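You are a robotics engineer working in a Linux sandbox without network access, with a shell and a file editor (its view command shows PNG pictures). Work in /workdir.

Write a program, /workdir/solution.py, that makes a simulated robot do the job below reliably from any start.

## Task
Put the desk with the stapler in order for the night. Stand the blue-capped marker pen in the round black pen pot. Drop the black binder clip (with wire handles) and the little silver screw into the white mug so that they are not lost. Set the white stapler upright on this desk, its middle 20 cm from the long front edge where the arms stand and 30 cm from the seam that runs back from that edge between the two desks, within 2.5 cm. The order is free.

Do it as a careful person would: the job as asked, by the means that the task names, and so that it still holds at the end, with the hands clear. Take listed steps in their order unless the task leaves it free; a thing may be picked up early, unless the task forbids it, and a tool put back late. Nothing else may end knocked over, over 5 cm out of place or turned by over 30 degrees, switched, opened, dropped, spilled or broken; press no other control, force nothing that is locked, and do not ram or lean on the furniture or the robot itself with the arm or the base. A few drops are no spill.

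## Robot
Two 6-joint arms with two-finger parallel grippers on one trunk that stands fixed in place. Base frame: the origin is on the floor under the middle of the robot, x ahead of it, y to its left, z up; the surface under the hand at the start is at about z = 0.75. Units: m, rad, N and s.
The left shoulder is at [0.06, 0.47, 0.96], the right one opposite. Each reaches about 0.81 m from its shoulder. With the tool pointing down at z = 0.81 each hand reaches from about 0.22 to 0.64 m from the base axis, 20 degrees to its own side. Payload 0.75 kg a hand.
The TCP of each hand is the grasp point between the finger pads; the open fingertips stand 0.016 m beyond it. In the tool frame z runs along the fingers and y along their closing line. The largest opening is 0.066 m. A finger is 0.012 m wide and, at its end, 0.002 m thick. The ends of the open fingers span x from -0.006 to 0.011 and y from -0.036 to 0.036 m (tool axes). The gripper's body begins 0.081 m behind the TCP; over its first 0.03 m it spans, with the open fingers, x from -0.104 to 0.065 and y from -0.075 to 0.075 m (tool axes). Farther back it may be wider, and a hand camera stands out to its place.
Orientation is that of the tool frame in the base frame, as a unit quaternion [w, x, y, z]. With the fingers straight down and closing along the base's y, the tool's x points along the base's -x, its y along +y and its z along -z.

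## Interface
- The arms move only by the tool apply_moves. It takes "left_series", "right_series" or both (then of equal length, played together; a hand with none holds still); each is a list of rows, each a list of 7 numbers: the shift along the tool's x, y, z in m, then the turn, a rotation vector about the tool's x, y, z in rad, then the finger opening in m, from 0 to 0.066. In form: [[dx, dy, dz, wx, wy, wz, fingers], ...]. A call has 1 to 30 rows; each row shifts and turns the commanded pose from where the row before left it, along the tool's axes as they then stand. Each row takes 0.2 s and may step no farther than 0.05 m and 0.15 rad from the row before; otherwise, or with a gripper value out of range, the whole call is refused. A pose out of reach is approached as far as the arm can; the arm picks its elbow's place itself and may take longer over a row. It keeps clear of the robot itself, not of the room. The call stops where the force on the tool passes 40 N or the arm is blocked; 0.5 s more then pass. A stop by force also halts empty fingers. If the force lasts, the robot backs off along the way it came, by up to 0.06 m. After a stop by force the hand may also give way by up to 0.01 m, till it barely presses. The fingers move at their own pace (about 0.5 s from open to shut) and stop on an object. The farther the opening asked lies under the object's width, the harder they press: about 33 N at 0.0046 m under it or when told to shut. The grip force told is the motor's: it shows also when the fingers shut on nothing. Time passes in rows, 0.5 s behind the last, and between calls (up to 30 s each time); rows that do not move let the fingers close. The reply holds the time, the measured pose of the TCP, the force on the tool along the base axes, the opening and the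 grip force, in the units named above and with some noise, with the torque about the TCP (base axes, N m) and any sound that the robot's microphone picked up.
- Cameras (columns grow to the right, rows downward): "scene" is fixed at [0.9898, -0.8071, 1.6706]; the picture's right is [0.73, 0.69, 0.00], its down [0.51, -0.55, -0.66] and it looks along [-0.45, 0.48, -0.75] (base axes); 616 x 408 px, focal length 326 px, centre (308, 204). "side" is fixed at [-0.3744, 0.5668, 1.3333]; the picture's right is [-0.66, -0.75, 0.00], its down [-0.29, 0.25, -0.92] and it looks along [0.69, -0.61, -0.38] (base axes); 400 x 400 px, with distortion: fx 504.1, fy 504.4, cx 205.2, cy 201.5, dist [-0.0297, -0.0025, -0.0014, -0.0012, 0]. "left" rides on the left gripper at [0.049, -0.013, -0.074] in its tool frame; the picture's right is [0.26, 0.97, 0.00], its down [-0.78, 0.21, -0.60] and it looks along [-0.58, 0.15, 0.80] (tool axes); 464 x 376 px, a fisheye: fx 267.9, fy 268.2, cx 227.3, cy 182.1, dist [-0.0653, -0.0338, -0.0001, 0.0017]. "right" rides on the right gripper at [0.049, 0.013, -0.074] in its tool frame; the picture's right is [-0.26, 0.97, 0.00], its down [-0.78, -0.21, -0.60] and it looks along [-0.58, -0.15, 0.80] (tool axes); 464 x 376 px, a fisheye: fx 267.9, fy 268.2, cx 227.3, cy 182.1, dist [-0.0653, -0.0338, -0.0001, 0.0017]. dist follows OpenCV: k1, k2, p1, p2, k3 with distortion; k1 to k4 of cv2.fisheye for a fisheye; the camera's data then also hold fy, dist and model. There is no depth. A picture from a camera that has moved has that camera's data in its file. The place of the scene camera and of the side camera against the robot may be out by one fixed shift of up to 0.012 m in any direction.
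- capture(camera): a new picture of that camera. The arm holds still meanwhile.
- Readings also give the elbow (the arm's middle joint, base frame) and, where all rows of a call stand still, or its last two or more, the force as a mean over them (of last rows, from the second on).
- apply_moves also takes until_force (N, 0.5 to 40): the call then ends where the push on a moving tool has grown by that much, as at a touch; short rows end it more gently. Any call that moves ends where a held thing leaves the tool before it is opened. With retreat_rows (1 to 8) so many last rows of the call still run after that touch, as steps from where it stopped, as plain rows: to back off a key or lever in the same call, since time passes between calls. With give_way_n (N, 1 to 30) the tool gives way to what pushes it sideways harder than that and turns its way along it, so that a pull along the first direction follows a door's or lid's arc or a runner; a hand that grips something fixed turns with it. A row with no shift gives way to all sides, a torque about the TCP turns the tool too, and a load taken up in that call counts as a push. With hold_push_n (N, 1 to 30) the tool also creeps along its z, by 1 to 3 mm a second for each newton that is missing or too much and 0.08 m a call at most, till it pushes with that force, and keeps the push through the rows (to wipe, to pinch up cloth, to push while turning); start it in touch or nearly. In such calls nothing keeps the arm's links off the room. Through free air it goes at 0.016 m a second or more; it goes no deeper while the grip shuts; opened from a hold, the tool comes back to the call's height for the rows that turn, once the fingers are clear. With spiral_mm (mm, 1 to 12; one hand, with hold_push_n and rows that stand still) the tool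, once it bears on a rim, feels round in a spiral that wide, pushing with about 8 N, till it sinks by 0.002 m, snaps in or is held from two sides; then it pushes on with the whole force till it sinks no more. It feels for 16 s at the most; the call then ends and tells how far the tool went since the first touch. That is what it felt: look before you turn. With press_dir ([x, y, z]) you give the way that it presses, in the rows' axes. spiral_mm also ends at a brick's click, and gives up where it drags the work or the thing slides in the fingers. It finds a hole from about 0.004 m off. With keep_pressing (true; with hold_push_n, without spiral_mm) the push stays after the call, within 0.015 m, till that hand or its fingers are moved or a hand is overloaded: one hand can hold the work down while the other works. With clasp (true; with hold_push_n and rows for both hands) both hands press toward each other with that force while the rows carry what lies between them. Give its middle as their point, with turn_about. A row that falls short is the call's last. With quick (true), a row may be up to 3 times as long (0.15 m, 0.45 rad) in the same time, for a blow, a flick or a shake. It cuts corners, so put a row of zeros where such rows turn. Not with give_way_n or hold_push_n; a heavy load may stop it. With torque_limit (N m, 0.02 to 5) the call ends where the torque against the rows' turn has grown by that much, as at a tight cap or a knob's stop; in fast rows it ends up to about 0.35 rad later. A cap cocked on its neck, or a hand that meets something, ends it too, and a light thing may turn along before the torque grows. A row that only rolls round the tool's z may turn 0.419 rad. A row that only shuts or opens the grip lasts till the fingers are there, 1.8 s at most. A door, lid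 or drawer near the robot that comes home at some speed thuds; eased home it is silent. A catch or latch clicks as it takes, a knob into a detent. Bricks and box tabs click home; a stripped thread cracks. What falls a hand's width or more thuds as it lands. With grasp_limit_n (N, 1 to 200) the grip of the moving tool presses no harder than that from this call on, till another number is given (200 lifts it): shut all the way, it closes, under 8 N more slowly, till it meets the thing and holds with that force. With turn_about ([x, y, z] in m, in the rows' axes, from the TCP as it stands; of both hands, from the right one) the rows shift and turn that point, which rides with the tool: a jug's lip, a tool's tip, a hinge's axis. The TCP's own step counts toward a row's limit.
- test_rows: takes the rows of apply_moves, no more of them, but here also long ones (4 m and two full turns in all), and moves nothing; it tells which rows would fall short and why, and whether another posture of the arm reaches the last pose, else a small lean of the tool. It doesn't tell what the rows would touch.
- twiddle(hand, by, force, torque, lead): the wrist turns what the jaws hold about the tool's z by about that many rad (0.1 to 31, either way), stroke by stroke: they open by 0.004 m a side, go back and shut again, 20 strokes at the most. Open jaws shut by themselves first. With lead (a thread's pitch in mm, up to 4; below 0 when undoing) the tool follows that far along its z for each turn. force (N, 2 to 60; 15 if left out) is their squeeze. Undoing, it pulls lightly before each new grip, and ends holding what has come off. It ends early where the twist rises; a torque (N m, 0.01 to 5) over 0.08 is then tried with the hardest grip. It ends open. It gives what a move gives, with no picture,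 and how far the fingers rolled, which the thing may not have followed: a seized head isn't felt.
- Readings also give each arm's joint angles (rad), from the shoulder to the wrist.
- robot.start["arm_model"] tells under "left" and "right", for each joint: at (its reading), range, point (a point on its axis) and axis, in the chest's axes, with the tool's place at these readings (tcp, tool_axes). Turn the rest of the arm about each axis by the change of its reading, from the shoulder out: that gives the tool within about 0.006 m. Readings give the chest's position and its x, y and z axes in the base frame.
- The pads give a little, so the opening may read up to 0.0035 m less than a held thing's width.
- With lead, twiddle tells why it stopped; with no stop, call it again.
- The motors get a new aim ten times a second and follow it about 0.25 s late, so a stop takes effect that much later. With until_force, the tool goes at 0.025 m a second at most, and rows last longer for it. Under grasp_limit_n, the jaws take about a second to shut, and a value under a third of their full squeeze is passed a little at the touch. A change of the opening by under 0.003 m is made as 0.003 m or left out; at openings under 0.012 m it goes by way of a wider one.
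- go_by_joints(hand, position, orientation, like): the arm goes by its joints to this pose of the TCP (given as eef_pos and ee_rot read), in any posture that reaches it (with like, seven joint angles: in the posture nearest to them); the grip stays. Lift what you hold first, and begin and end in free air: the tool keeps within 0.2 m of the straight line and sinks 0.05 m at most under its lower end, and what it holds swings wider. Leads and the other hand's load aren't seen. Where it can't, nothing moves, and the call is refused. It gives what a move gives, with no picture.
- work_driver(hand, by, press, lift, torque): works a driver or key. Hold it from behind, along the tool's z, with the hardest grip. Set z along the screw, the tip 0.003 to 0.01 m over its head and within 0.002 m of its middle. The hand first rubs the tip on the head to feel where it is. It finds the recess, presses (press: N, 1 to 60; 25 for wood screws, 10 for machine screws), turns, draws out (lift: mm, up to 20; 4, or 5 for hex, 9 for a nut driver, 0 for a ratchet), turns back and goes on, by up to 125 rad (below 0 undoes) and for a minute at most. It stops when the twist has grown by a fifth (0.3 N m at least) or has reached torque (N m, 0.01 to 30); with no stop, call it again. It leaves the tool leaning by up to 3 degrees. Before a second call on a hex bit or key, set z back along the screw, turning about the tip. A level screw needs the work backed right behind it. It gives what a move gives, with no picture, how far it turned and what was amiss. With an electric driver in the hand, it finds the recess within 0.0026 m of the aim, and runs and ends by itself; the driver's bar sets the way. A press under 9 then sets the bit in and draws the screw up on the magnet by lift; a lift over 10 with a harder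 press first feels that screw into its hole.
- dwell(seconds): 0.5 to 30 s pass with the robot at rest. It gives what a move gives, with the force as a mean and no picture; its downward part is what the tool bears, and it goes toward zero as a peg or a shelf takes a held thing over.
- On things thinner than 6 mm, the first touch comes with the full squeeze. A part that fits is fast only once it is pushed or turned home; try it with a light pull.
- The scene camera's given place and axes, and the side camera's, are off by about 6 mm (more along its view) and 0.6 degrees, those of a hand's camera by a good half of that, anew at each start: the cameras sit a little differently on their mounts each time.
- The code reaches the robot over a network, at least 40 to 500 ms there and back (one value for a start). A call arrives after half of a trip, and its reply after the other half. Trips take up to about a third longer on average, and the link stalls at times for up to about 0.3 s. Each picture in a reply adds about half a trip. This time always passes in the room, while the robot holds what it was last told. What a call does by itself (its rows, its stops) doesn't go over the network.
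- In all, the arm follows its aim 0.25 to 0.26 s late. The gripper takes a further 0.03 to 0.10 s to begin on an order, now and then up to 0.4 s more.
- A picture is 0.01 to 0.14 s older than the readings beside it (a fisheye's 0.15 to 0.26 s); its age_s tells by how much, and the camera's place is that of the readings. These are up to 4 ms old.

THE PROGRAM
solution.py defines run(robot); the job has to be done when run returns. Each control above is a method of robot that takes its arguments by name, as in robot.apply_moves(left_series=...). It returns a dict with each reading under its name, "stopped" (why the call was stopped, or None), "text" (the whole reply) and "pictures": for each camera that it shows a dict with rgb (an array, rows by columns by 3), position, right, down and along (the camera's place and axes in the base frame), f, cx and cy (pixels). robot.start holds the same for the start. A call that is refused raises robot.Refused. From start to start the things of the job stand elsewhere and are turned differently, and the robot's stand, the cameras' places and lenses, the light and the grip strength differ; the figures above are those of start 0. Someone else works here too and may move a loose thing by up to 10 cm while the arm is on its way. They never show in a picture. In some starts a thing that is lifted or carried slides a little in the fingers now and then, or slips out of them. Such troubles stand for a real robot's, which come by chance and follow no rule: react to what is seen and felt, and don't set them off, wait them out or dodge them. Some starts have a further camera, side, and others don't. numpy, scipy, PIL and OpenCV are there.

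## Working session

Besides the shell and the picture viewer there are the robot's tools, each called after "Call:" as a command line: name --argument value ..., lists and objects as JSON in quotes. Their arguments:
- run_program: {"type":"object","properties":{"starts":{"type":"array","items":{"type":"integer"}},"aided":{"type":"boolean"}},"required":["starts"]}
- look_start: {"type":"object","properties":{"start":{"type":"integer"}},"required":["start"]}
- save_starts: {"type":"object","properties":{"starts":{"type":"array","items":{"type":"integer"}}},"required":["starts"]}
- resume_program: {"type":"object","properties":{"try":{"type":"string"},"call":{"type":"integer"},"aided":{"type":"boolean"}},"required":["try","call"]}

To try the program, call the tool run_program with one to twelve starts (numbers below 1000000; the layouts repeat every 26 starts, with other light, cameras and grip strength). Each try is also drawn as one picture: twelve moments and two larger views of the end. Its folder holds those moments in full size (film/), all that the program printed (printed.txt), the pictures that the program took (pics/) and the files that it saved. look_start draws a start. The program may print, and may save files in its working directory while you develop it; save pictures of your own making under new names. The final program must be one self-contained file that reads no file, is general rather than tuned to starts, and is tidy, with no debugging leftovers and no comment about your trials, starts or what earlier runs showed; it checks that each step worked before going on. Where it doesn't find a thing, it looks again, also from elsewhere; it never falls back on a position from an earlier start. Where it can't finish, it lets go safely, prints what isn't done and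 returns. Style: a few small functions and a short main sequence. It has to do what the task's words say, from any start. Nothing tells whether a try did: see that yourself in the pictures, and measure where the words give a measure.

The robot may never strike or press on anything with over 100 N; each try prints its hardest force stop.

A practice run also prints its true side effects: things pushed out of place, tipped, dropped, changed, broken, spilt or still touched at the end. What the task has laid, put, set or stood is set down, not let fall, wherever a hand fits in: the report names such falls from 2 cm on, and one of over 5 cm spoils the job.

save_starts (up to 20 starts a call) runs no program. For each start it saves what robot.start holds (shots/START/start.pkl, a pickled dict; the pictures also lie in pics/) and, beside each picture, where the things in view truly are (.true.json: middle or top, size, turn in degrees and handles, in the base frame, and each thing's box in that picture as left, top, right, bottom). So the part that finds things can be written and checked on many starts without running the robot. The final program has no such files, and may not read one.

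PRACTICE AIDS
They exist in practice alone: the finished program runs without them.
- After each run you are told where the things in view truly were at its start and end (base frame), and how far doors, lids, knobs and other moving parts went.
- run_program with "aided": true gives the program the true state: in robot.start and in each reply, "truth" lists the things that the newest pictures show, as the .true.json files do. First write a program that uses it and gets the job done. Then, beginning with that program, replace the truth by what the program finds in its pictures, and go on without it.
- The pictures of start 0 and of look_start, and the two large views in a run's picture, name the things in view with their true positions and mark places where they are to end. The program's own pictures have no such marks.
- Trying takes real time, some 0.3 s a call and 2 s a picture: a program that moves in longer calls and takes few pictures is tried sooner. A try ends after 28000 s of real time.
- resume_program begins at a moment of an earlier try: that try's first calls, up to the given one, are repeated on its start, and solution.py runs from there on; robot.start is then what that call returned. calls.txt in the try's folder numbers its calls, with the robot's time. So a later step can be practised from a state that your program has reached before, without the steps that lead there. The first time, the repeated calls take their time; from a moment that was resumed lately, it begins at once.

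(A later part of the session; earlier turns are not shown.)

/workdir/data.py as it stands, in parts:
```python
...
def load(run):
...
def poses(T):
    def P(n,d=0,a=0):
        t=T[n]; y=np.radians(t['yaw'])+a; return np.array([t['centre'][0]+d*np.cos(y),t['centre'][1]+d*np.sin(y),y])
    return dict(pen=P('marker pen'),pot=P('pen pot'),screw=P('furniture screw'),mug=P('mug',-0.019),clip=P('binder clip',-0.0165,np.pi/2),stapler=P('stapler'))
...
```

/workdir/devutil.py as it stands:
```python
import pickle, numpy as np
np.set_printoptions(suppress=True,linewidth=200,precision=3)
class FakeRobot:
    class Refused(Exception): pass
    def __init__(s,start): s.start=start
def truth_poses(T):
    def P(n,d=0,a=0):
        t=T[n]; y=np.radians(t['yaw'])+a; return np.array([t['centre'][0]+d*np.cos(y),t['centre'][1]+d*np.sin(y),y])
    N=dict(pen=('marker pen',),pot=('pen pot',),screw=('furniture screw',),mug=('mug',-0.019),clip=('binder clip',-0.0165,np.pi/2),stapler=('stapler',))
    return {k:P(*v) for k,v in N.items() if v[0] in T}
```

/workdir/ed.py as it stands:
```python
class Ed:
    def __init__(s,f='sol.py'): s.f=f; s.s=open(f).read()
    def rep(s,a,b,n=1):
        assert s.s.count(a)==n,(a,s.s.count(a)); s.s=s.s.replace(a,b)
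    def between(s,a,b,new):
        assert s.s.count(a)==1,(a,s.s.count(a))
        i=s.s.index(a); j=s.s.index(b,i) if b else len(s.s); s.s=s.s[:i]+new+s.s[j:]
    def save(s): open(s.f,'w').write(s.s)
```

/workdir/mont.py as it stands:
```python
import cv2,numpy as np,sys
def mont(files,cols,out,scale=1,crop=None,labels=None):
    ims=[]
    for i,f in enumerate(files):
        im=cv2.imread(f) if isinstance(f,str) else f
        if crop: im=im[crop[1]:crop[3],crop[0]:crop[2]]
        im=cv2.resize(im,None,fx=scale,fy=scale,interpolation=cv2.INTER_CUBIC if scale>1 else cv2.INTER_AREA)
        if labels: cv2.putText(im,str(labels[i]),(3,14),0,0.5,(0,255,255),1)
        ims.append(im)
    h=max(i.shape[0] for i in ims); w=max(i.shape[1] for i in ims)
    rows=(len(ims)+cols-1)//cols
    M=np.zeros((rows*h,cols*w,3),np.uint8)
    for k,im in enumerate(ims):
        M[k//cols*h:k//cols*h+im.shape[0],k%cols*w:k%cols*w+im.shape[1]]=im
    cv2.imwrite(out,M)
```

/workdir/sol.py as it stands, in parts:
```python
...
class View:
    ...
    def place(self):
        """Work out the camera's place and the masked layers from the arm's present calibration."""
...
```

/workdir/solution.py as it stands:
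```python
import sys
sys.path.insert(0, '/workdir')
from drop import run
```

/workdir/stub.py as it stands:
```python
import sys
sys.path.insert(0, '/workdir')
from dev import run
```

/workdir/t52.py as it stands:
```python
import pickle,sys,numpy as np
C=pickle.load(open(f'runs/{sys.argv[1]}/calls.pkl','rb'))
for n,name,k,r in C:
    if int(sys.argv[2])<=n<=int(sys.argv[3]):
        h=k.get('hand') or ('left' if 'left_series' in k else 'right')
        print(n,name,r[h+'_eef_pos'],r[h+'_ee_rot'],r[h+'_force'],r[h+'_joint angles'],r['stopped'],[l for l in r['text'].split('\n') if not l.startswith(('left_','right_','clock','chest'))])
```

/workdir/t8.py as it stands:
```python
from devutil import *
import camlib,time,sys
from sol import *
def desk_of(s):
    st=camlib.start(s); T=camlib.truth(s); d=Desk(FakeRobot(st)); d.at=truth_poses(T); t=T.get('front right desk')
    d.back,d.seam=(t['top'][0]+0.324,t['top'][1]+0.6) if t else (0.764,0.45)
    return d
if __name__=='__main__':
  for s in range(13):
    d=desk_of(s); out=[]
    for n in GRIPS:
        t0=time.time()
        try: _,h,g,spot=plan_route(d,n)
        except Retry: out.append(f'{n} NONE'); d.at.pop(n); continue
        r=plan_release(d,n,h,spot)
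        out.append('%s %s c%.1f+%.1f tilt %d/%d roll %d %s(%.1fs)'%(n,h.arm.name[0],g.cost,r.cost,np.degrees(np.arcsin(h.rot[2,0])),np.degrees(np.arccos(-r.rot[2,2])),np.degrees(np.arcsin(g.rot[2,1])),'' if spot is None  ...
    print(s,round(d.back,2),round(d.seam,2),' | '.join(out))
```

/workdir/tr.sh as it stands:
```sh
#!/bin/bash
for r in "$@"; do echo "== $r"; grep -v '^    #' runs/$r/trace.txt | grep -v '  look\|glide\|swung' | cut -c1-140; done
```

View /workdir/v/a.png

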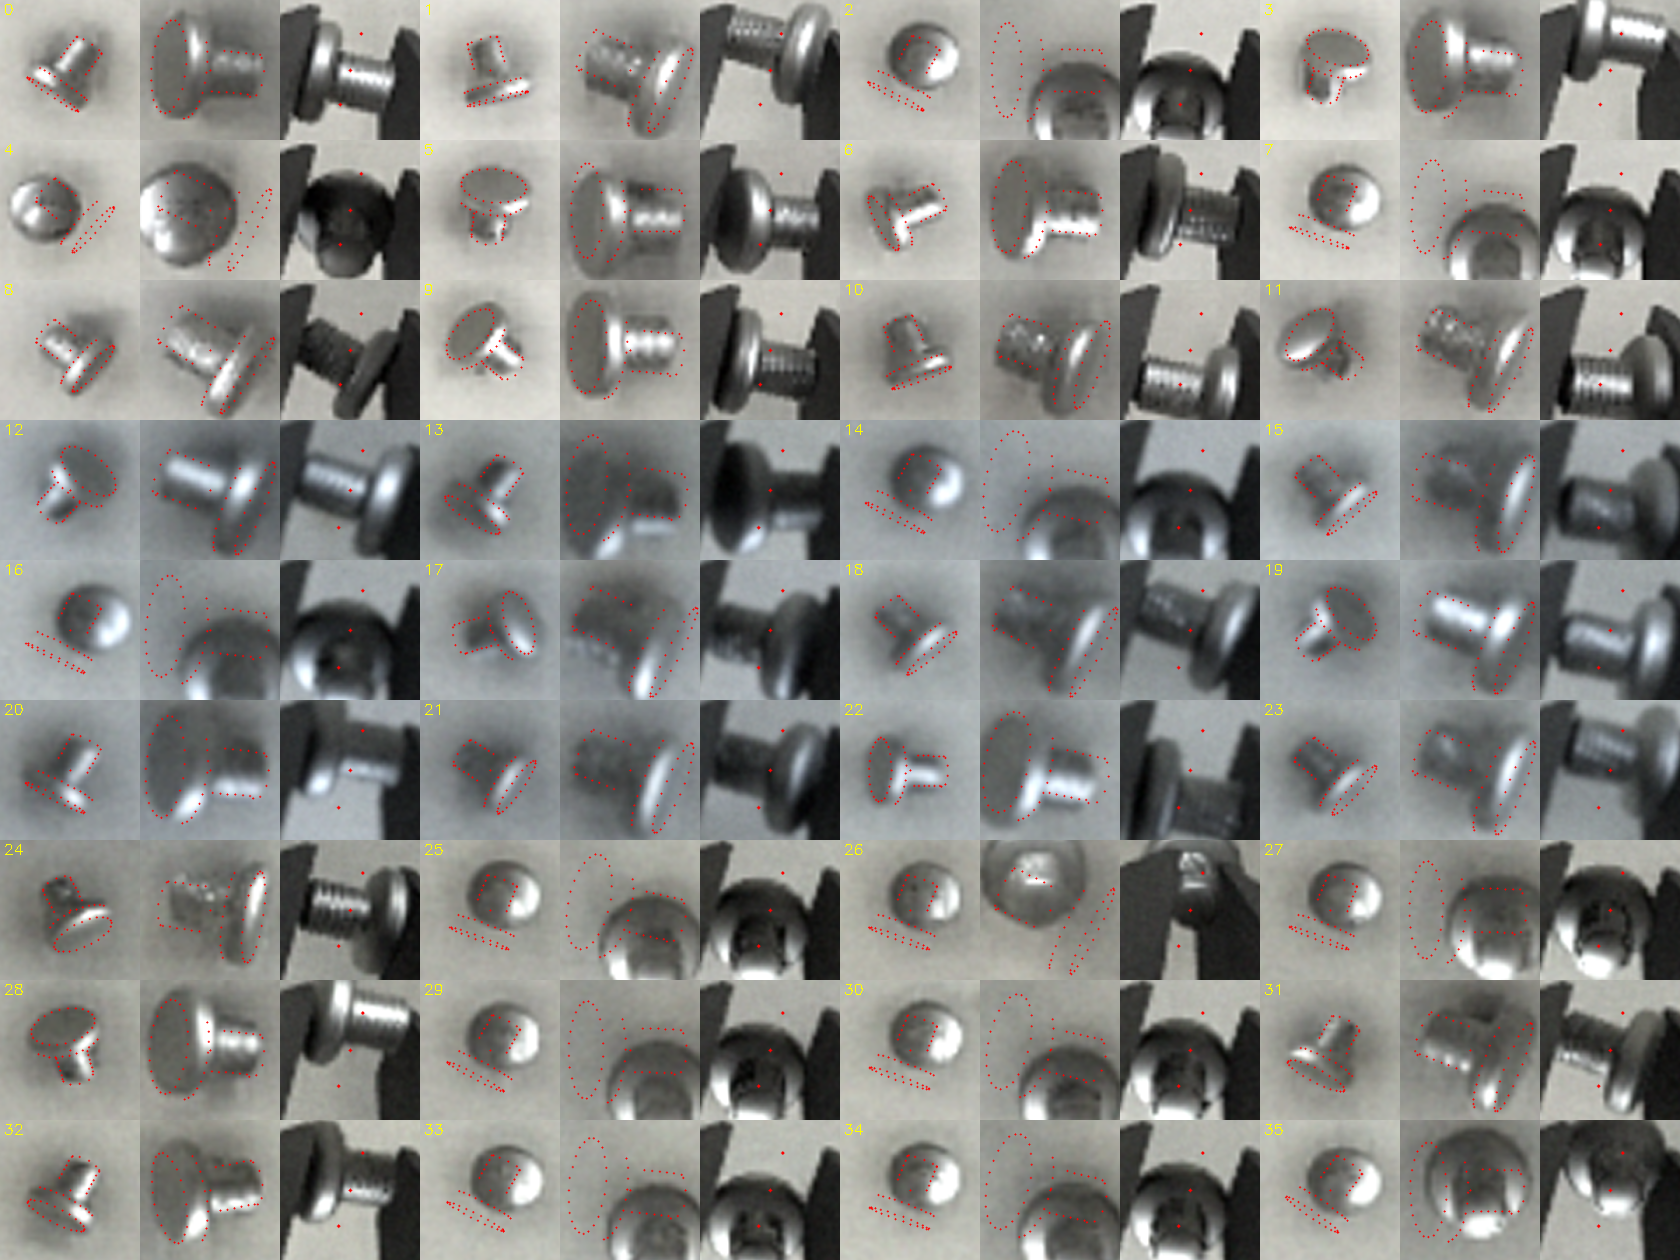

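```bash
cd /workdir && cat > e17.py <<'E'
from ed import Ed
e=Ed()
e.rep('''    """How the screw lies near this place: where the picture's sharp edges run along its head and its shank."""
''','''    """How the screw lies near this place: so that the picture's sharp edges run along its head and its shank.

    It may also stand on its head, so the place is corrected only halfway."""
''')
e.rep('''    return poses[((abs(slopes.imag) - 1.6 * abs(slopes.real)) / (abs(slopes) + 0.02)).mean(1).argmax()]
''','''    best = poses[((abs(slopes.imag) - 1.6 * abs(slopes.real)) / (abs(slopes) + 0.02)).mean(1).argmax()]
    return np.r_[(place[:2] + best[:2]) / 2, best[2]]
''')
e.save()
E
python3 e17.py && awk 'length>120' sol.py; python3 -c "import sol"; cp stub.py solution.py
```

```text
(no output)
```

Call:
run_program --starts '[144,169,163,166,171,157]' --aided true

```text
start 144: the program ran to its end; ended at 455 s after 342 calls; force stops 10, the hardest at 40 N; side effects: none; picture: runs/028_start144/film.png
truly, at the start (base frame, m): marker pen middle [0.288, -0.04, 0.759], turned 149.0 degrees; pen pot middle [0.637, -0.041, 0.799], turned 166.0 degrees; furniture screw middle [0.337, 0.093, 0.756], turned -28.0 degrees; mug middle [0.547, 0.254, 0.797], turned -7.0 degrees; binder clip middle [0.59, 0.154, 0.758], turned -125.0 degrees; stapler middle [0.666, 0.103, 0.763], turned -81.0 degrees; front right desk top [0.49, -0.2, 0.75], turned -90.0 degrees
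truly, at the end (base frame, m): marker pen middle [0.641, -0.038, 0.822], turned 20.0 degrees; pen pot middle [0.637, -0.041, 0.799], turned 166.0 degrees; mug middle [0.547, 0.254, 0.797], turned -7.0 degrees; binder clip middle [0.544, 0.254, 0.782], turned 44.0 degrees; stapler middle [0.411, 0.103, 0.763], turned -120.0 degrees; front right desk top [0.49, -0.2, 0.75], turned -90.0 degrees
truly, parts that move: stapler arm turns from 0 (shut) to 7 (open) degrees: 0 at the start, 0 to 0 on the way, 0 at the end; staple magazine turns from 0 (shut) to 6 (open) degrees: -0 at the start, -0 to -0 on the way, -0 at the end; ball head thumb screw turns from 0 (shut) to 180 (open) degrees: 0 at the start, 0 to 0 on the way, 0 at the end; ball head camera plate turns from 0 (shut) to 120 (open) degrees: -0 at the start, -0 to -0 on the way, -0 at the end; clamp jaw slides from 0 (shut) to 32 (open) mm: -0 at the start, -0 to -0 on the way, -0 at the end; phone stand cradle turns from 0 (shut) to 50 (open) degrees: 0 at the start, 0 to 0 on the way, 0 at the end

start 169: the program ran to its end; ended at 921 s after 567 calls; force stops 3, the hardest at 42 N; side effects: none; picture: runs/028_start169/film.png
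truly, at the start (base frame, m): marker pen middle [0.274, -0.118, 0.759], turned -137.0 degrees; pen pot middle [0.443, -0.15, 0.799], turned 102.0 degrees; furniture screw middle [0.386, 0.254, 0.756], turned 153.0 degrees; mug middle [0.638, 0.274, 0.797], turned -33.0 degrees; binder clip middle [0.487, -0.058, 0.758], turned 92.0 degrees; stapler middle [0.675, 0.124, 0.763], turned -81.0 degrees; front right desk top [0.49, -0.2, 0.75], turned -90.0 degrees; stapler arm middle [0.675, 0.123, 0.792], turned to 0.0 degrees (shut 0.0, open 7.0)
truly, at the end (base frame, m): marker pen middle [0.444, -0.148, 0.822], turned -110.0 degrees; pen pot middle [0.443, -0.15, 0.799], turned 102.0 degrees; mug middle [0.638, 0.274, 0.797], turned -33.0 degrees; binder clip middle [0.627, 0.28, 0.765], turned -142.0 degrees; stapler middle [0.392, 0.104, 0.763], turned -151.0 degrees; front right desk top [0.49, -0.2, 0.75], turned -90.0 degrees
truly, parts that move: stapler arm turns from 0 (shut) to 7 (open) degrees: 0 at the start, 0 to 0 on the way, 0 at the end; staple magazine turns from 0 (shut) to 6 (open) degrees: -0 at the start, -0 to -0 on the way, -0 at the end; ball head thumb screw turns from 0 (shut) to 180 (open) degrees: 0 at the start, 0 to 0 on the way, 0 at the end; ball head camera plate turns from 0 (shut) to 120 (open) degrees: -0 at the start, -0 to -0 on the way, -0 at the end; clamp jaw slides from 0 (shut) to 32 (open) mm: -0 at the start, -0 to -0 on the way, -0 at the end; phone stand cradle turns from 0 (shut) to 50 (open) degrees: 0 at the start, 0 to 0 on the way, 0 at the end
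the right arm was stopped: stopped (right hand): the held thing left the tool; the commanded pose is now the measured one
the clip is not in the fingers (opening 0.000 m)
the left arm was stopped: stopped (left hand): the held thing left the tool; the commanded pose is now the measured one

start 163: the program ran to its end; ended at 634 s after 456 calls; force stops 1, the hardest at 63 N; side effects: none; picture: runs/028_start163/film.png
truly, at the start (base frame, m): marker pen middle [0.34, -0.039, 0.759], turned -101.0 degrees; pen pot middle [0.607, -0.022, 0.799], turned 107.0 degrees; furniture screw middle [0.237, 0.395, 0.756], turned 32.0 degrees; mug middle [0.378, 0.379, 0.797], turned 11.0 degrees; binder clip middle [0.463, 0.176, 0.758], turned -157.0 degrees; stapler middle [0.617, 0.193, 0.763], turned -81.0 degrees; front right desk top [0.44, -0.1, 0.75], turned -90.0 degrees
truly, at the end (base frame, m): marker pen middle [0.616, -0.024, 0.822], turned -60.0 degrees; pen pot middle [0.607, -0.022, 0.799], turned 107.0 degrees; mug middle [0.378, 0.379, 0.797], turned 11.0 degrees; binder clip middle [0.364, 0.371, 0.765], turned -141.0 degrees; stapler middle [0.356, 0.198, 0.763], turned -150.0 degrees; front right desk top [0.44, -0.1, 0.75], turned -90.0 degrees; stapler arm middle [0.355, 0.197, 0.792], turned to 0.0 degrees (shut 0.0, open 7.0)
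truly, parts that move: stapler arm turns from 0 (shut) to 7 (open) degrees: 0 at the start, 0 to 0 on the way, 0 at the end; staple magazine turns from 0 (shut) to 6 (open) degrees: -0 at the start, -0 to -0 on the way, -0 at the end; ball head thumb screw turns from 0 (shut) to 180 (open) degrees: 0 at the start, 0 to 0 on the way, 0 at the end; phone stand cradle turns from 0 (shut) to 50 (open) degrees: 0 at the start, 0 to 0 on the way, 0 at the end; ball head camera plate turns from 0 (shut) to 120 (open) degrees: -0 at the start, -0 to -0 on the way, -0 at the end; clamp jaw slides from 0 (shut) to 32 (open) mm: -0 at the start, -0 to -0 on the way, -0 at the end
the pen is not where it was
the left arm was stopped: stopped in row 2 (left hand): the force on the tool passed its limit at 63 N (the readings are from after the stop); the commanded pose is now the measured one

start 166: the program ran to its end; ended at 479 s after 373 calls; force stops 0; side effects: none; picture: runs/028_start166/film.png
truly, at the start (base frame, m): marker pen middle [0.244, 0.085, 0.759], turned 109.0 degrees; pen pot middle [0.355, -0.097, 0.799], turned -71.0 degrees; furniture screw middle [0.355, 0.335, 0.756], turned -66.0 degrees; mug middle [0.451, 0.238, 0.797], turned 171.0 degrees; binder clip middle [0.554, 0.082, 0.758], turned 103.0 degrees; stapler middle [0.57, 0.238, 0.763], turned -81.0 degrees; front right desk top [0.39, -0.15, 0.75], turned -90.0 degrees; stapler arm middle [0.57, 0.237, 0.792], turned to 0.0 degrees (shut 0.0, open 7.0)
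truly, at the end (base frame, m): marker pen middle [0.358, -0.096, 0.822], turned -75.0 degrees; pen pot middle [0.355, -0.097, 0.799], turned -71.0 degrees; furniture screw middle [0.454, 0.225, 0.761], turned -53.0 degrees; mug middle [0.451, 0.238, 0.797], turned 171.0 degrees; binder clip middle [0.468, 0.23, 0.765], turned 174.0 degrees; stapler middle [0.287, 0.155, 0.763], turned 164.0 degrees; front right desk top [0.39, -0.15, 0.75], turned -90.0 degrees
truly, parts that move: stapler arm turns from 0 (shut) to 7 (open) degrees: 0 at the start, 0 to 0 on the way, 0 at the end; ball head thumb screw turns from 0 (shut) to 180 (open) degrees: 0 at the start, 0 to 0 on the way, 0 at the end; ball head camera plate turns from 0 (shut) to 120 (open) degrees: -0 at the start, -0 to -0 on the way, -0 at the end; phone stand cradle turns from 0 (shut) to 50 (open) degrees: 0 at the start, 0 to 0 on the way, 0 at the end; clamp jaw slides from 0 (shut) to 32 (open) mm: -0 at the start, -0 to -0 on the way, -0 at the end; staple magazine turns from 0 (shut) to 6 (open) degrees: -0 at the start, -0 to -0 on the way, -0 at the end
the clip is not where it was

start 171: the program ran to its end; ended at 473 s after 320 calls; force stops 0; side effects: none; picture: runs/028_start171/film.png
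truly, at the start (base frame, m): marker pen middle [0.397, 0.076, 0.759], turned 100.0 degrees; pen pot middle [0.542, -0.146, 0.799], turned -150.0 degrees; furniture screw middle [0.383, 0.254, 0.756], turned -111.0 degrees; mug middle [0.362, 0.387, 0.797], turned -137.0 degrees; binder clip middle [0.524, 0.201, 0.758], turned -78.0 degrees; stapler middle [0.621, 0.129, 0.763], turned -81.0 degrees; front right desk top [0.44, -0.1, 0.75], turned -90.0 degrees; stapler arm middle [0.621, 0.128, 0.792], turned to 0.0 degrees (shut 0.0, open 7.0); staple magazine middle [0.62, 0.131, 0.771], turned to -0.0 degrees (shut 0.0, open 6.0)
truly, at the end (base frame, m): marker pen middle [0.543, -0.143, 0.822], turned -107.0 degrees; pen pot middle [0.542, -0.146, 0.799], turned -150.0 degrees; mug middle [0.363, 0.388, 0.797], turned -138.0 degrees; binder clip middle [0.374, 0.397, 0.774], turned -53.0 degrees; stapler middle [0.351, 0.198, 0.763], turned -151.0 degrees; front right desk top [0.44, -0.1, 0.75], turned -90.0 degrees
truly, parts that move: stapler arm turns from 0 (shut) to 7 (open) degrees: 0 at the start, 0 to 0 on the way, 0 at the end; staple magazine turns from 0 (shut) to 6 (open) degrees: -0 at the start, -0 to -0 on the way, -0 at the end; ball head thumb screw turns from 0 (shut) to 180 (open) degrees: 0 at the start, 0 to 0 on the way, 0 at the end; phone stand cradle turns from 0 (shut) to 50 (open) degrees: 0 at the start, 0 to 0 on the way, 0 at the end; ball head camera plate turns from 0 (shut) to 120 (open) degrees: -0 at the start, -0 to -0 on the way, -0 at the end; clamp jaw slides from 0 (shut) to 32 (open) mm: -0 at the start, -0 to -0 on the way, -0 at the end

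start 157: the program ran to its end; ended at 729 s after 451 calls; force stops 0; side effects: none; picture: runs/028_start157/film.png
truly, at the start (base frame, m): marker pen middle [0.261, -0.16, 0.759], turned -125.0 degrees; pen pot middle [0.479, -0.148, 0.799], turned 90.0 degrees; furniture screw middle [0.404, 0.201, 0.756], turned -28.0 degrees; mug middle [0.576, 0.278, 0.797], turned -12.0 degrees; binder clip middle [0.462, 0.131, 0.758], turned -125.0 degrees; stapler middle [0.617, 0.092, 0.763], turned -81.0 degrees; front right desk top [0.44, -0.15, 0.75], turned -90.0 degrees; stapler arm middle [0.617, 0.091, 0.792], turned to 0.0 degrees (shut 0.0, open 7.0); staple magazine middle [0.616, 0.094, 0.771], turned to -0.0 degrees (shut 0.0, open 6.0); ball head thumb screw middle [0.696, 0.19, 0.768], turned to 0.0 degrees (shut 0.0, open 180.0); camera ball head middle [0.693, 0.161, 0.767], turned -90.0 degrees; ball head camera plate middle [0.717, 0.142, 0.767], turned to -0.0 degrees (shut 0.0, open 120.0); phone stand cradle middle [0.708, 0.062, 0.787], turned to 0.0 degrees (shut 0.0, open 50.0)
truly, at the end (base frame, m): marker pen middle [0.482, -0.145, 0.822], turned -12.0 degrees; pen pot middle [0.479, -0.148, 0.799], turned 90.0 degrees; mug middle [0.575, 0.278, 0.797], turned -12.0 degrees; binder clip middle [0.545, 0.281, 0.782], turned 136.0 degrees; stapler middle [0.343, 0.151, 0.763], turned -149.0 degrees; front right desk top [0.44, -0.15, 0.75], turned -90.0 degrees
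truly, parts that move: stapler arm turns from 0 (shut) to 7 (open) degrees: 0 at the start, 0 to 0 on the way, 0 at the end; staple magazine turns from 0 (shut) to 6 (open) degrees: -0 at the start, -0 to -0 on the way, -0 at the end; ball head thumb screw turns from 0 (shut) to 180 (open) degrees: 0 at the start, 0 to 0 on the way, 0 at the end; ball head camera plate turns from 0 (shut) to 120 (open) degrees: -0 at the start, -0 to -0 on the way, -0 at the end; phone stand cradle turns from 0 (shut) to 50 (open) degrees: 0 at the start, 0 to 0 on the way, 0 at the end; clamp jaw slides from 0 (shut) to 32 (open) mm: -0 at the start, -0 to -0 on the way, -0 at the end
the pen is not where it was
the pen is not where it was
the pen is not where it was
```

```bash
cd /workdir && n=$(grep -n "63 N" runs/028_start163/trace.txt | head -1 | cut -d: -f1); sed -n "1,${n}p" runs/028_start163/trace.txt | grep "PLAN\|find stapler" | tail -2;  sed -n "$((n-18)),$((n+6))p" runs/028_start163/trace.txt | cut -c1-110; ./tr.sh 028_start157 | grep "pen\|slack" | head -24; ./tr.sh 028_start169 | grep "clip\|RETRY in [a-z]* the [lr]" | cut -c1-110| head -40
```

```text
PLAN screw left cost 2.55 point (0,0,6) tilt -8 roll 0 (235,387,768) None
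PLAN screw left cost 1.37 point (0,0,6) tilt 8 roll 0 (246,385,767) None
    # miss (-20,11,-17)
    #221 t324 apply l n2 d(-0,-0,3) p (240,383,769) F (4,-3,7) w 31.4  
    # miss (-24,12,-18)
    #222 t325 apply l n2 d(-0,-0,3) p (239,383,766) F (5,-2,8) w 31.4  
    # miss (-16,11,-14)
    #223 t327 apply l n2 d(0,1,3) p (239,383,766) F (4,-2,7) w 31.4  
    # miss (-10,8,-36)
    #224 t328 apply l n2 d(-1,0,3) p (239,383,766) F (3,-2,7) w 31.4  
    # miss (-7,8,-66)
    #225 t329 apply l n2 d(-0,1,-7) p (235,385,767) F (7,-2,-12) w 31.4  
    # miss (37,-21,-16)
  feel True off (-4,2,20) herr (2)
    #226 t330 apply l n2 d(-10,7,-8) p (242,382,775) F (-3,1,-12) w 31.4  
    # miss (-18,16,-64)
    #227 t331 apply l n2 d(12,-7,12) p (239,384,770) F (4,-2,7) w 31.4  
    # miss (-16,9,-84)
  glide off (-0,1,2)
    #228 t332 apply l n3 d(0,0,0) p (239,384,770) F (5,-3,14) w 9.4  
    #229 t334 apply l n4 d(-8,6,-38) p (241,384,773) F (-6,1,6) w 2.4 stopped in row 2 (left hand): the force 
RETRY in reach the left arm was stopped: stopped in row 2 (left hand): the force on the tool passed its limit 
RETRY in glide the left arm was stopped: stopped in row 2 (left hand): the force on the tool passed its limit 
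RETRY in pick the left arm was stopped: stopped in row 2 (left hand): the force on the tool passed its limit a
    #230 t335 apply l n3 d(0,0,0) p (241,384,773) F (-1,3,-1) w 14.4  left joints allow a turn about the tool'
    #231 t337 apply l n8 d(0,9,-77) p (244,384,844) F (0,2,-12) w 14.4  left joints allow a turn about the too
    # miss (-15,19,-7)
slack (-14,-13,6) mount (511,-111,-758)
slack (-27,-14,-32) mount (488,100,-718)
  find pen 0 12 -> (265,-161) 234 deg score 0.82 next 0.54 err (4,-1) -1
PLAN pen right cost 0.30 point (-46,0,9) tilt 24 roll 0 (297,-117,766) None
  find pen 15 1 -> (292,-163) 212 deg score 0.05  err (31,-3) -23
RETRY in pick the pen is not where it was
  find pen 17 12 -> (266,-161) 234 deg score 0.83 next 0.59 err (5,-1) -1
PLAN pen right cost 2.37 point (-46,0,9) tilt -24 roll 10 (290,-124,773) None
  find pen 29 1 -> (269,-154) 234 deg score 0.67  err (8,6) -1
  find pen 30 1 -> (270,-164) 229 deg score 0.12  err (4,78) -9
RETRY in pick the pen is not where it was
  find pen 32 12 -> (272,-244) 238 deg score 0.86 next 0.58 err (6,-2) 0
PLAN pen right cost 0.47 point (-46,0,9) tilt 32 roll -0 (301,-197,765) None
  find pen 44 1 -> (292,-248) 222 deg score 0.06  err (26,-6) -16
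RETRY in pick the pen is not where it was
  find pen 46 12 -> (271,-243) 238 deg score 0.84 next 0.57 err (5,-1) 0
PLAN pen right cost 2.35 point (-46,0,9) tilt -24 roll -10 (296,-206,773) None
  find pen 58 1 -> (273,-237) 238 deg score 0.65  err (7,5) 0
  find pen 59 1 -> (271,-238) 238 deg score 0.46  err (5,4) -0
PICKED pen w 15.4
PUT_IN pen None
PUT_AWAY pen True
  find clip 0 12 -> (500,-55) 184 deg score 0.75 next 0.38 err (-4,2) 2
RETRY in swing the right arm was stopped: stopped (right hand): the held thing left the tool; the commanded po
  find clip 18 12 -> (499,-56) 181 deg score 0.76 next 0.41 err (-5,2) -1
PLAN clip left cost 6.50 point (-2,0,7) tilt 40 roll 10 (493,-52,768) None
  find clip 43 1 -> (507,-62) 184 deg score 0.77  err (4,-5) 2
  find clip 44 1 -> (503,-61) 180 deg score 0.87  err (-1,-4) -2
RETRY in pick the clip is not in the fingers (opening 0.000 m)
  find clip 46 12 -> (496,-74) 171 deg score 0.66 next 0.36 err (-4,4) 2
PLAN clip left cost 6.96 point (-2,0,7) tilt 40 roll 10 (491,-69,768) None
  find clip 58 1 -> (500,-78) 168 deg score 0.87  err (-0,-0) -1
  find clip 59 1 -> (501,-79) 168 deg score 0.87  err (0,-1) -1
PICKED clip w 34.9
RETRY in swing the left arm was stopped: stopped (left hand): the held thing left the tool; the commanded pose
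  find clip 61 12 -> (472,-4) 239 deg score 0.79 next 0.35 err (-3,2) 1
PLAN clip left cost 1.70 point (-2,0,7) tilt 32 roll -0 (475,6,765) None
  find clip 73 1 -> (475,-9) 236 deg score 0.86  err (1,-3) -2
  find clip 74 1 -> (476,-9) 237 deg score 0.87  err (1,-3) -1
PICKED clip w 31.4
PUT_IN clip None
PUT_AWAY clip True
```

```bash
cd /workdir && cat > t69.py <<'E'
import pickle,sys,numpy as np
for run in sys.argv[1:]:
    S,V,L=pickle.load(open(f'runs/{run}/views.pkl','rb')); last={}
    for i,v in enumerate(V):
        for t in v['truth'] or []: last[t['name']]=t
    m=last['mug']; y=np.radians(m['yaw']); c=np.array(m['centre'][:2])-0.019*np.array([np.cos(y),np.sin(y)]); s=last['furniture screw']['centre']
    print(run,'screw from mug axis %.0f mm z %.3f'%(1e3*np.linalg.norm(s[:2]-c),s[2]))
E
python3 t69.py 028_start144 028_start169 028_start163 028_start166 028_start171 028_start157; grep -h "PLAN screw\|PICKED screw" runs/028_*/trace.txt | cut -c1-80
```

```text
028_start144 screw from mug axis 26 mm z 0.761
028_start169 screw from mug axis 25 mm z 0.763
028_start163 screw from mug axis 21 mm z 0.761
028_start166 screw from mug axis 19 mm z 0.761
028_start171 screw from mug axis 6 mm z 0.761
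028_start157 screw from mug axis 21 mm z 0.761
PLAN screw left cost 0.07 point (0,0,6) tilt 0 roll 0 (339,91,767) None
PLAN screw left cost 0.04 point (0,0,6) tilt 0 roll 0 (329,97,767) None
PICKED screw w 11.4
PLAN screw left cost 0.09 point (0,0,6) tilt 0 roll 0 (409,204,767) None
PLAN screw left cost 0.05 point (0,0,6) tilt 0 roll 0 (404,208,767) None
PICKED screw w 10.0
PLAN screw left cost 2.55 point (0,0,6) tilt -8 roll 0 (235,387,768) None
PLAN screw left cost 1.37 point (0,0,6) tilt 8 roll 0 (246,385,767) None
PLAN screw left cost 2.35 point (0,0,6) tilt -8 roll 0 (242,390,768) None
PLAN screw left cost 1.40 point (0,0,6) tilt 8 roll 0 (254,388,767) None
PICKED screw w 9.8
PLAN screw left cost 0.08 point (0,0,6) tilt 0 roll 0 (354,338,767) None
PLAN screw left cost 0.21 point (0,0,6) tilt 8 roll 0 (344,330,767) None
PICKED screw w 9.9
PLAN screw left cost 0.12 point (0,0,6) tilt 0 roll 0 (393,254,767) None
PLAN screw left cost 0.05 point (0,0,6) tilt 0 roll 0 (387,257,767) None
PICKED screw w 11.2
PLAN screw left cost 0.07 point (0,0,6) tilt 0 roll 0 (391,255,767) None
PLAN screw left cost 0.02 point (0,0,6) tilt 0 roll 0 (386,256,767) None
PICKED screw w 10.0
```

```bash
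cd /workdir && python3 t52.py 028_start163 222 231 | cut -c1-260 | head -50; python3 sv.py 028_start157 15 29 44 58; cp v/a.png v/b.png; python3 sv.py 028_start169 43 44 58 59; python3 -c "
import cv2,numpy as np
cv2.imwrite('v/a.png',np.vstack([cv2.imread('v/b.png'),cv2.imread('v/a.png')]))"
```

```text
222 apply_moves [0.2391, 0.3829, 0.7661] [-0.031, 0.499, 0.865, 0.033] [4.7, -2.0, 7.9] [0.52, 0.162, 0.0, 2.625, -0.164, 0.422, -0.377] None ["left joints allow a turn about the tool's z of: [0.0, 0.0]"]
223 apply_moves [0.2389, 0.3831, 0.7657] [-0.032, 0.5, 0.865, 0.033] [4.1, -1.7, 7.4] [0.52, 0.166, 0.0, 2.625, -0.164, 0.421, -0.377] None ["left joints allow a turn about the tool's z of: [0.0, 0.0]"]
224 apply_moves [0.2389, 0.3831, 0.7657] [-0.032, 0.5, 0.865, 0.033] [3.3, -1.5, 6.7] [0.52, 0.166, 0.0, 2.625, -0.164, 0.421, -0.377] None ["left joints allow a turn about the tool's z of: [0.0, 0.0]"]
225 apply_moves [0.2353, 0.3852, 0.7669] [-0.043, 0.5, 0.865, 0.034] [6.9, -2.4, -12.1] [0.52, 0.161, 0.0, 2.625, -0.157, 0.447, -0.384] None ["left joints allow a turn about the tool's z of: [1.92, -3.142]"]
226 apply_moves [0.2418, 0.3817, 0.7746] [-0.031, 0.501, 0.864, 0.033] [-3.2, 1.1, -12.3] [0.518, 0.129, 0.0, 2.615, -0.148, 0.466, -0.398] None ["left joints allow a turn about the tool's z of: [2.094, -3.316]"]
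227 apply_moves [0.239, 0.3837, 0.77] [-0.032, 0.5, 0.865, 0.034] [4.2, -1.9, 6.7] [0.518, 0.145, 0.0, 2.625, -0.164, 0.442, -0.38] None ["left joints allow a turn about the tool's z of: [1.92, -3.142]"]
228 apply_moves [0.2389, 0.3839, 0.7697] [-0.031, 0.5, 0.865, 0.035] [5.3, -3.4, 14.2] [0.518, 0.145, 0.0, 2.627, -0.166, 0.438, -0.379] None ["left joints allow a turn about the tool's z of: [1.92, -3.142]"]
229 apply_moves [0.2414, 0.3843, 0.7732] [-0.032, 0.497, 0.866, 0.034] [-6.4, 1.3, 6.3] [0.511, 0.131, 0.0, 2.62, -0.159, 0.457, -0.386] stopped in row 2 (left hand): the force on the tool passed its limit at 63 N (the readings are from after the stop); the co
230 apply_moves [0.2412, 0.384, 0.7733] [-0.032, 0.498, 0.866, 0.034] [-1.1, 3.4, -0.6] [0.513, 0.131, 0.0, 2.62, -0.157, 0.459, -0.389] None ["left joints allow a turn about the tool's z of: [1.92, -3.142]", 'stops so far: 1, the hardest at 63 N']
231 apply_moves [0.2444, 0.3844, 0.8442] [-0.026, 0.495, 0.868, 0.04] [0.1, 1.6, -12.1] [0.515, -0.157, 0.0, 2.564, -0.113, 0.791, -0.44] None ["left joints allow a turn about the tool's z of: [2.618, -3.491]", 'stops so far: 1, the hardest at 63 N']
```

View /workdir/v/a.png

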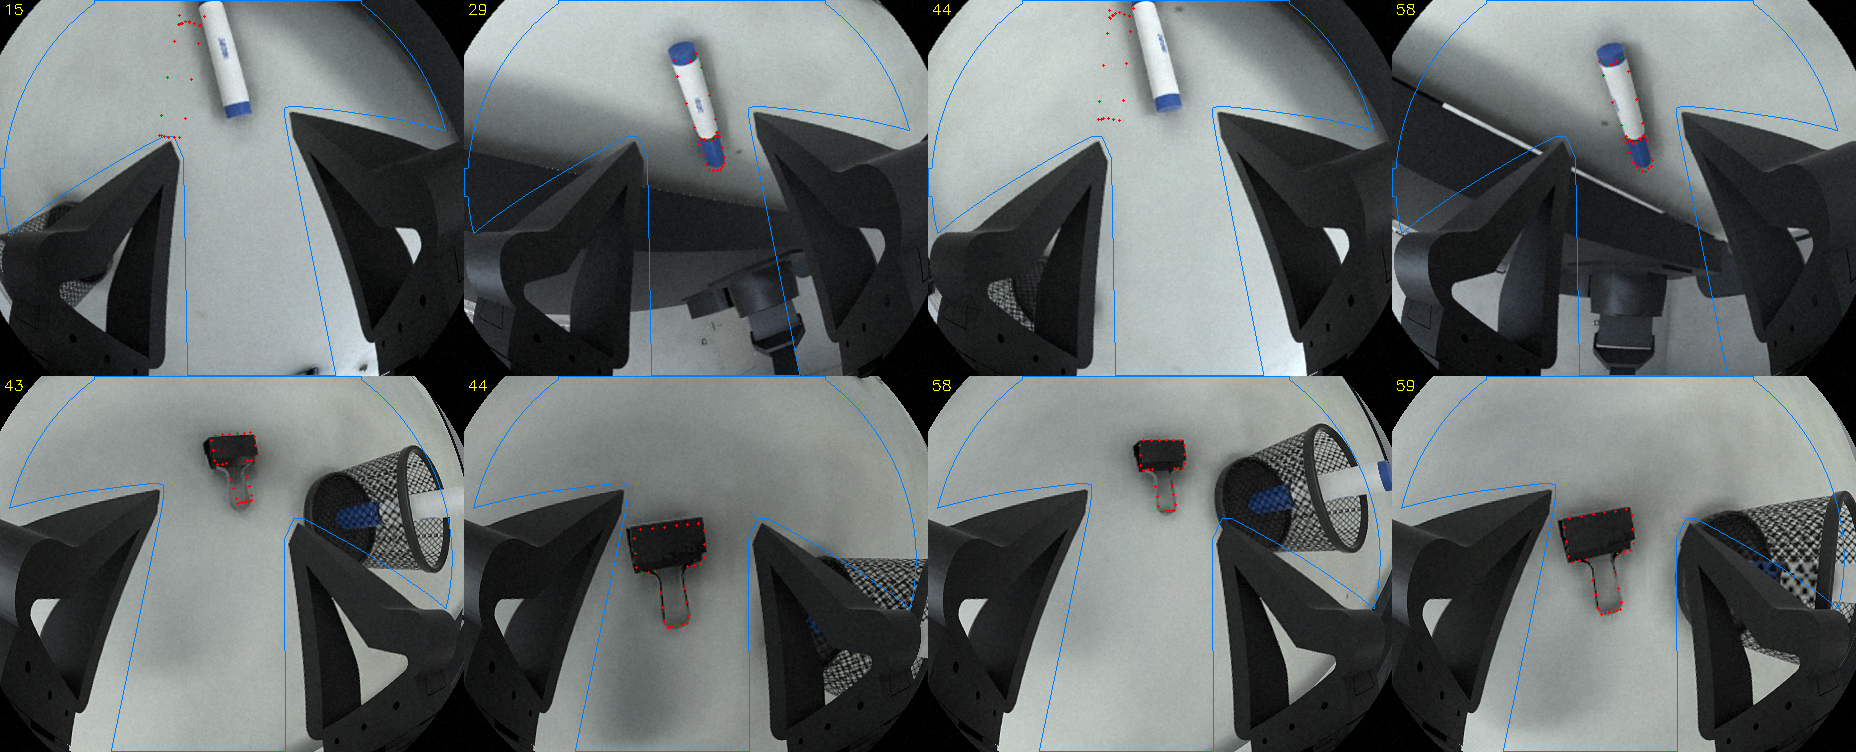

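```bash
cd /workdir && for r in runs/01[6-9]_* runs/02[0-8]_*; do [ -f $r/trace.txt ] && echo $(basename $r) $(grep -A12 -m1 "PLAN pen" $r/trace.txt | grep "PLAN" | cut -d' ' -f3-11) $(grep "find pen .* 1 ->" $r/trace.txt | head -2 | grep -o "score.*"); done; diff <(grep -n "costs += " sol_v8.py | cut -d: -f2-) <(grep -n "costs += " sol.py| cut -d: -f2-); cat t56.py | head -40
```

```text
016_start11 right cost 0.39 point (46,0,9) tilt -24 roll 0 score 0.78 err (5,1) 0 score 0.69 err (6,2) 0
016_start27 right cost 2.30 point (-46,0,9) tilt -32 roll 10 score 0.58 err (10,8) -2 score 0.11 err (18,98) -5
016_start28 right cost 0.62 point (-46,0,9) tilt -8 roll 0 score 0.83 err (-1,-1) -1 score 0.76 err (-2,-1) -1
016_start35 right cost 0.60 point (46,0,9) tilt -32 roll 0 score 0.61 err (2,-4) -0 score 0.44 err (2,-2) 0
016_start36 right cost 1.57 point (-46,0,9) tilt -32 roll 0 score 0.48 err (-0,-5) -2 score 0.37 err (-0,-8) -2
016_start38 left cost 2.13 point (-46,0,9) tilt -24 roll -10 score 0.75 err (3,-8) -1 score 0.69 err (2,-6) -0
017_start52 right cost 0.34 point (-46,0,9) tilt -24 roll 0 score 0.70 err (6,3) -0 score 0.07 err (-30,-23) -16
017_start53 right cost 2.19 point (-46,0,9) tilt -32 roll 10 score 0.66 err (6,5) -0 score 0.10 err (4,132) -28
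017_start54 right cost 0.65 point (-46,0,9) tilt -8 roll 0 score 0.82 err (-2,-1) -1 score 0.78 err (-2,-2) -1
017_start55 left cost 0.43 point (46,0,9) tilt -24 roll 0 score 0.86 err (-1,-4) -1 score 0.83 err (-1,-2) -1
017_start56 left cost 0.39 point (46,0,9) tilt -24 roll 0 score 0.85 err (2,-1) 0 score 0.82 err (1,-2) 1
017_start57 right cost 0.80 point (46,0,9) tilt -40 roll -0 score 0.73 err (1,3) -1 score 0.57 err (3,4) -5
017_start58 right cost 0.51 point (46,0,9) tilt -32 roll 0 score 0.81 err (2,3) 0 score 0.76 err (2,3) -1
017_start59 right cost 0.24 point (46,0,9) tilt -16 roll -0 score 0.84 err (-1,2) 1 score 0.77 err (-1,3) 1
017_start60 right cost 0.16 point (-46,0,9) tilt -16 roll 0 score 0.77 err (9,7) -0 score 0.62 err (8,7) 0
017_start62 right cost 1.39 point (-46,0,9) tilt -32 roll 0 score 0.47 err (-0,-4) -2 score 0.34 err (0,-7) -3
018_start63 right cost 3.38 point (46,0,9) tilt -24 roll 0 score 0.75 err (11,4) -3 score 0.64 err (9,7) -8
018_start64 left cost 3.55 point (-46,0,9) tilt -32 roll 0 score 0.67 err (3,-5) -1 score 0.60 err (2,-5) -0
018_start79 right cost 3.49 point (-46,0,9) tilt -24 roll 0 score 0.04 err (-16,-16) -16 score 0.11 err (-18,-20) -16
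018_start85 right cost 3.55 point (46,0,9) tilt -32 roll 0 score 0.63 err (0,3) 1 score 0.49 err (-0,3) 1
019_start105 right cost 0.30 point (-46,0,9) tilt 24 roll 0 score 0.05 err (34,-1) -27 score 0.66 err (4,3) -2
019_start111 right cost 0.24 point (46,0,9) tilt -16 roll -0 score 0.83 err (-0,3) 0 score 0.75 err (-0,2) 0
019_start61 right cost 0.60 point (46,0,9) tilt -32 roll 0 score 0.67 err (3,0) -1 score 0.46 err (4,3) -1
019_start78 right cost 0.34 point (-46,0,9) tilt -24 roll 0 score 0.64 err (3,2) -1 score 0.14 err (-12,-49) -29
019_start80 right cost 0.49 point (-46,0,9) tilt -8 roll 0 score 0.83 err (-2,-0) -0 score 0.74 err (-0,-2) -0
019_start82 left cost 0.39 point (46,0,9) tilt -24 roll 0 score 0.84 err (2,-2) 0 score 0.84 err (2,-2) 0
019_start84 right cost 0.51 point (46,0,9) tilt -32 roll 0 score 0.82 err (0,3) 0 score 0.72 err (2,3) -1
019_start90 left cost 2.56 point (-46,0,9) tilt -24 roll -10 score 0.76 err (3,-6) -0 score 0.68 err (2,-7) -0
020_start104 right cost 0.34 point (-46,0,9) tilt -24 roll 0 score 0.71 err (8,0) -0 score 0.58 err (8,-0) -0
020_start136 right cost 0.51 point (46,0,9) tilt -32 roll 0 score 0.82 err (1,2) -1 score 0.74 err (3,3) -4
020_start137 right cost 0.24 point (46,0,9) tilt -16 roll -0 score 0.84 err (0,4) -0 score 0.74 err (-0,2) 0
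020_start139 right cost 0.60 point (46,0,9) tilt -32 roll 0 score 0.60 err (3,-4) -0 score 0.35 err (2,-3) -0
020_start141 right cost 0.39 point (46,0,9) tilt -24 roll 0 score 0.80 err (6,4) -0 score 0.77 err (6,3) -1
020_start142 left cost 2.38 point (-46,0,9) tilt -24 roll -10 score 0.75 err (2,-5) -1 score 0.65 err (1,-4) 0
022_start14 right cost 0.37 point (-46,0,9) tilt -24 roll 0 score 0.68 err (-7,1) -2 score 0.07 err (-16,-46) -14
022_start15 right cost 0.81 point (-46,0,9) tilt -40 roll 0 score 0.33 err (0,0) 0 score 0.23 err (-1,-0) 0
023_start14 right cost 0.38 point (-46,0,9) tilt -24 roll 0 score 0.71 err (2,-2) -2 score 0.59 err (3,-4) -3
023_start15 right cost 0.82 point (-46,0,9) tilt -40 roll 0 score 0.35 err (0,-5) 0 score 0.09 err (-3,24) 0
023_start40 right cost 0.38 point (-46,0,9) tilt -24 roll 0 score 0.73 err (-0,-3) -1 score 0.61 err (1,-5) -1
023_start41 right cost 0.82 point (-46,0,9) tilt -40 roll 0 score 0.32 err (2,-1) -0 score 0.11 err (-22,7) -19
024_start106 right cost 0.59 point (-46,0,9) tilt -8 roll 0 score 0.82 err (-1,-1) -0 score 0.74 err (-1,-1) -0
024_start39 right cost 0.82 point (-46,0,9) tilt -16 roll 0 score 0.79 err (-3,3) -0 score 0.66 err (-2,3) -0
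024_start66 right cost 0.39 point (-46,0,9) tilt -24 roll 0 score 0.75 err (-0,-3) -0 score 0.10 err (-63,-11) 16
024_start67 right cost 0.56 point (-46,0,9) tilt -24 roll 0 score 0.54 err (-2,2) -1 score 0.38 err (-1,-2) -0
026_start107 left cost 0.45 point (46,0,9) tilt -24 roll 0 score 0.84 err (1,2) 1 score 0.82 err (2,1) 1
026_start109 right cost 0.43 point (46,0,9) tilt -24 roll 0 score 0.80 err (1,1) 0 score 0.09 err (1,-66) -28
026_start112 right cost 0.16 point (-46,0,9) tilt -16 roll 0 score 0.79 err (6,8) 0 score 0.66 err (6,8) -0
026_start65 right cost 0.82 point (-46,0,9) tilt -16 roll 0 score 0.78 err (-2,2) -2 score 0.63 err (-2,3) -1
026_start92 right cost 0.39 point (-46,0,9) tilt -24 roll 0 score 0.74 err (-2,-2) -1 score 0.61 err (-1,-3) -1
028_start144 right cost 0.39 point (-46,0,9) tilt -24 roll 0 score 0.74 err (-2,-1) -1 score 0.62 err (0,-3) -1
028_start157 right cost 0.30 point (-46,0,9) tilt 24 roll 0 score 0.05 err (31,-3) -23 score 0.67 err (8,6) -1
028_start163 right cost 0.24 point (46,0,9) tilt -16 roll -0 score 0.84 err (-0,2) 0 score 0.07 err (60,45) 24
028_start166 right cost 1.63 point (-46,0,9) tilt -32 roll 0 score 0.50 err (-0,-6) -2 score 0.35 err (1,-8) -3
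028_start169 right cost 0.82 point (-46,0,9) tilt -16 roll 0 score 0.80 err (-3,3) -1 score 0.65 err (-2,3) -1
028_start171 right cost 0.56 point (-46,0,9) tilt -24 roll 0 score 0.52 err (-2,1) -0 score 0.36 err (-0,2) 0
4c4
<     costs += np.interp(room[able].min(1), [0, 0.04, 0.25], [3, 0.6, 0])
---
>     costs += np.interp(room[able].min(1), [0, 0.04, 0.25], [5, 0.6, 0])
6c6
<     costs += 1.5 * max(-hold.rot[2, 0], 0) * (name != "pen")
---
>     costs += 1.5 * max(-hold.rot[2, 0] - 0.4 * (name == "pen"), 0)
from t8 import *
for s in range(13):
    d=desk_of(s); out=[]
    for n in GRIPS:
        c,h,g,spot=plan_route(d,n); r=plan_release(d,n,h,spot)
        sp=lambda m:h.arm.solve(m.stops,m.rot)[1].min()*200
        out.append('%s %s c%.1f+%.1f t%d r%d sp%.0f/%.0f%s'%(n[:3],h.arm.name[0],g.cost,r.cost,np.degrees(np.arcsin(h.rot[2,0])),np.degrees(np.arcsin(g.rot[2,1])),sp(g),sp(r),'' if spot is None else ' TWO direct %.1f'%plan_transfer(d,n,d.at[n]).cost)); d.at.pop(n)
    print(s,' | '.join(out))
```

```bash
cd /workdir && cat t43.py; cat t8.py | head -30
```

```text
from t8 import *
import sol, collections
R=dict(pen=((70,260),(340,630)),pot=((245,505),(460,700)),screw=((80,285),(50,305)),mug=((200,425),(40,225)),clip=((235,475),(295,490)),stapler=((465,490),(205,385)))
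def outline(n,p):
    pts=[]
    for x,l,w,r,h in SOLIDS[n]:
        for a in np.linspace(-l,l,7):
            for b in (-w,0,w):
                for t in np.arange(8)*np.pi/4: pts.append([x+a+r*np.cos(t),b+r*np.sin(t),0.005])
    return placed(np.array(pts),p)
def layout(seed):
    g=np.random.default_rng(seed); d=desk_of(0)
    d.back,d.seam=[(0.714,0.4),(0.764,0.45),(0.814,0.45),(0.764,0.5),(0.714,0.45),(0.764,0.4),(0.814,0.5),(0.764,0.45)][g.integers(8)]
    d.at={}
    for n in ('stapler','mug','pot','clip','screw','pen'):
        while True:
            (a,b),(c,e)=R[n]; p=np.array([d.back-0.614+g.uniform(a,b)/1e3,d.seam-g.uniform(c,e)/1e3,np.radians(-81) if n=='stapler' else g.uniform(-np.pi,np.pi)])
            others=d.blocks(n,'pen')[5:]
            if n in('mug','pot') and np.linalg.norm(p[:2]-d.goal())<0.12: continue
            if not others or distance(outline(n,p),others).min()>0.03: break
        d.at[n]=p
    return d,g
if __name__=='__main__':
  cnt=collections.Counter()
  for seed in range(int(sys.argv[1]),int(sys.argv[2])):
    d,g=layout(seed); moved=None
    if seed%2:
        moved=THINGS[g.integers(6)]
        for _ in range(50):
            a=g.uniform(0,6.28); r=g.uniform(0.04,0.1); p=d.at[moved]+[r*np.cos(a),r*np.sin(a),g.uniform(-.25,.25)]
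            o=outline(moved,p)
            if distance(o,d.blocks(moved,'pen')).min()>0.015 and o[:,0].min()>max(0.19,d.back-0.6): d.at[moved]=p; break
    todo=list(GRIPS)
    for k in range(2):
      for n in list(todo):
        try:
            c,h,gr,spot=plan_route(d,n); cnt[n,'two' if spot is not None else 'ok' if c<5 else 'awk' if c<10 else 'tight']+=1; todo.remove(n); d.at.pop(n)
        except Retry: pass
    for n in todo: cnt[n,'NONE']+=1; print(seed,n,'moved',moved,d.back,d.seam,{k:v.round(3).tolist() for k,v in d.at.items()},flush=True)
  print(sorted(cnt.items()))
from devutil import *
import camlib,time,sys
from sol import *
def desk_of(s):
    st=camlib.start(s); T=camlib.truth(s); d=Desk(FakeRobot(st)); d.at=truth_poses(T); t=T.get('front right desk')
    d.back,d.seam=(t['top'][0]+0.324,t['top'][1]+0.6) if t else (0.764,0.45)
    return d
if __name__=='__main__':
  for s in range(13):
    d=desk_of(s); out=[]
    for n in GRIPS:
        t0=time.time()
        try: _,h,g,spot=plan_route(d,n)
        except Retry: out.append(f'{n} NONE'); d.at.pop(n); continue
        r=plan_release(d,n,h,spot)
        out.append('%s %s c%.1f+%.1f tilt %d/%d roll %d %s(%.1fs)'%(n,h.arm.name[0],g.cost,r.cost,np.degrees(np.arcsin(h.rot[2,0])),np.degrees(np.arccos(-r.rot[2,2])),np.degrees(np.arcsin(g.rot[2,1])),'' if spot is None else spot,time.time()-t0)); d.at.pop(n)
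    print(s,round(d.back,2),round(d.seam,2),' | '.join(out))
```

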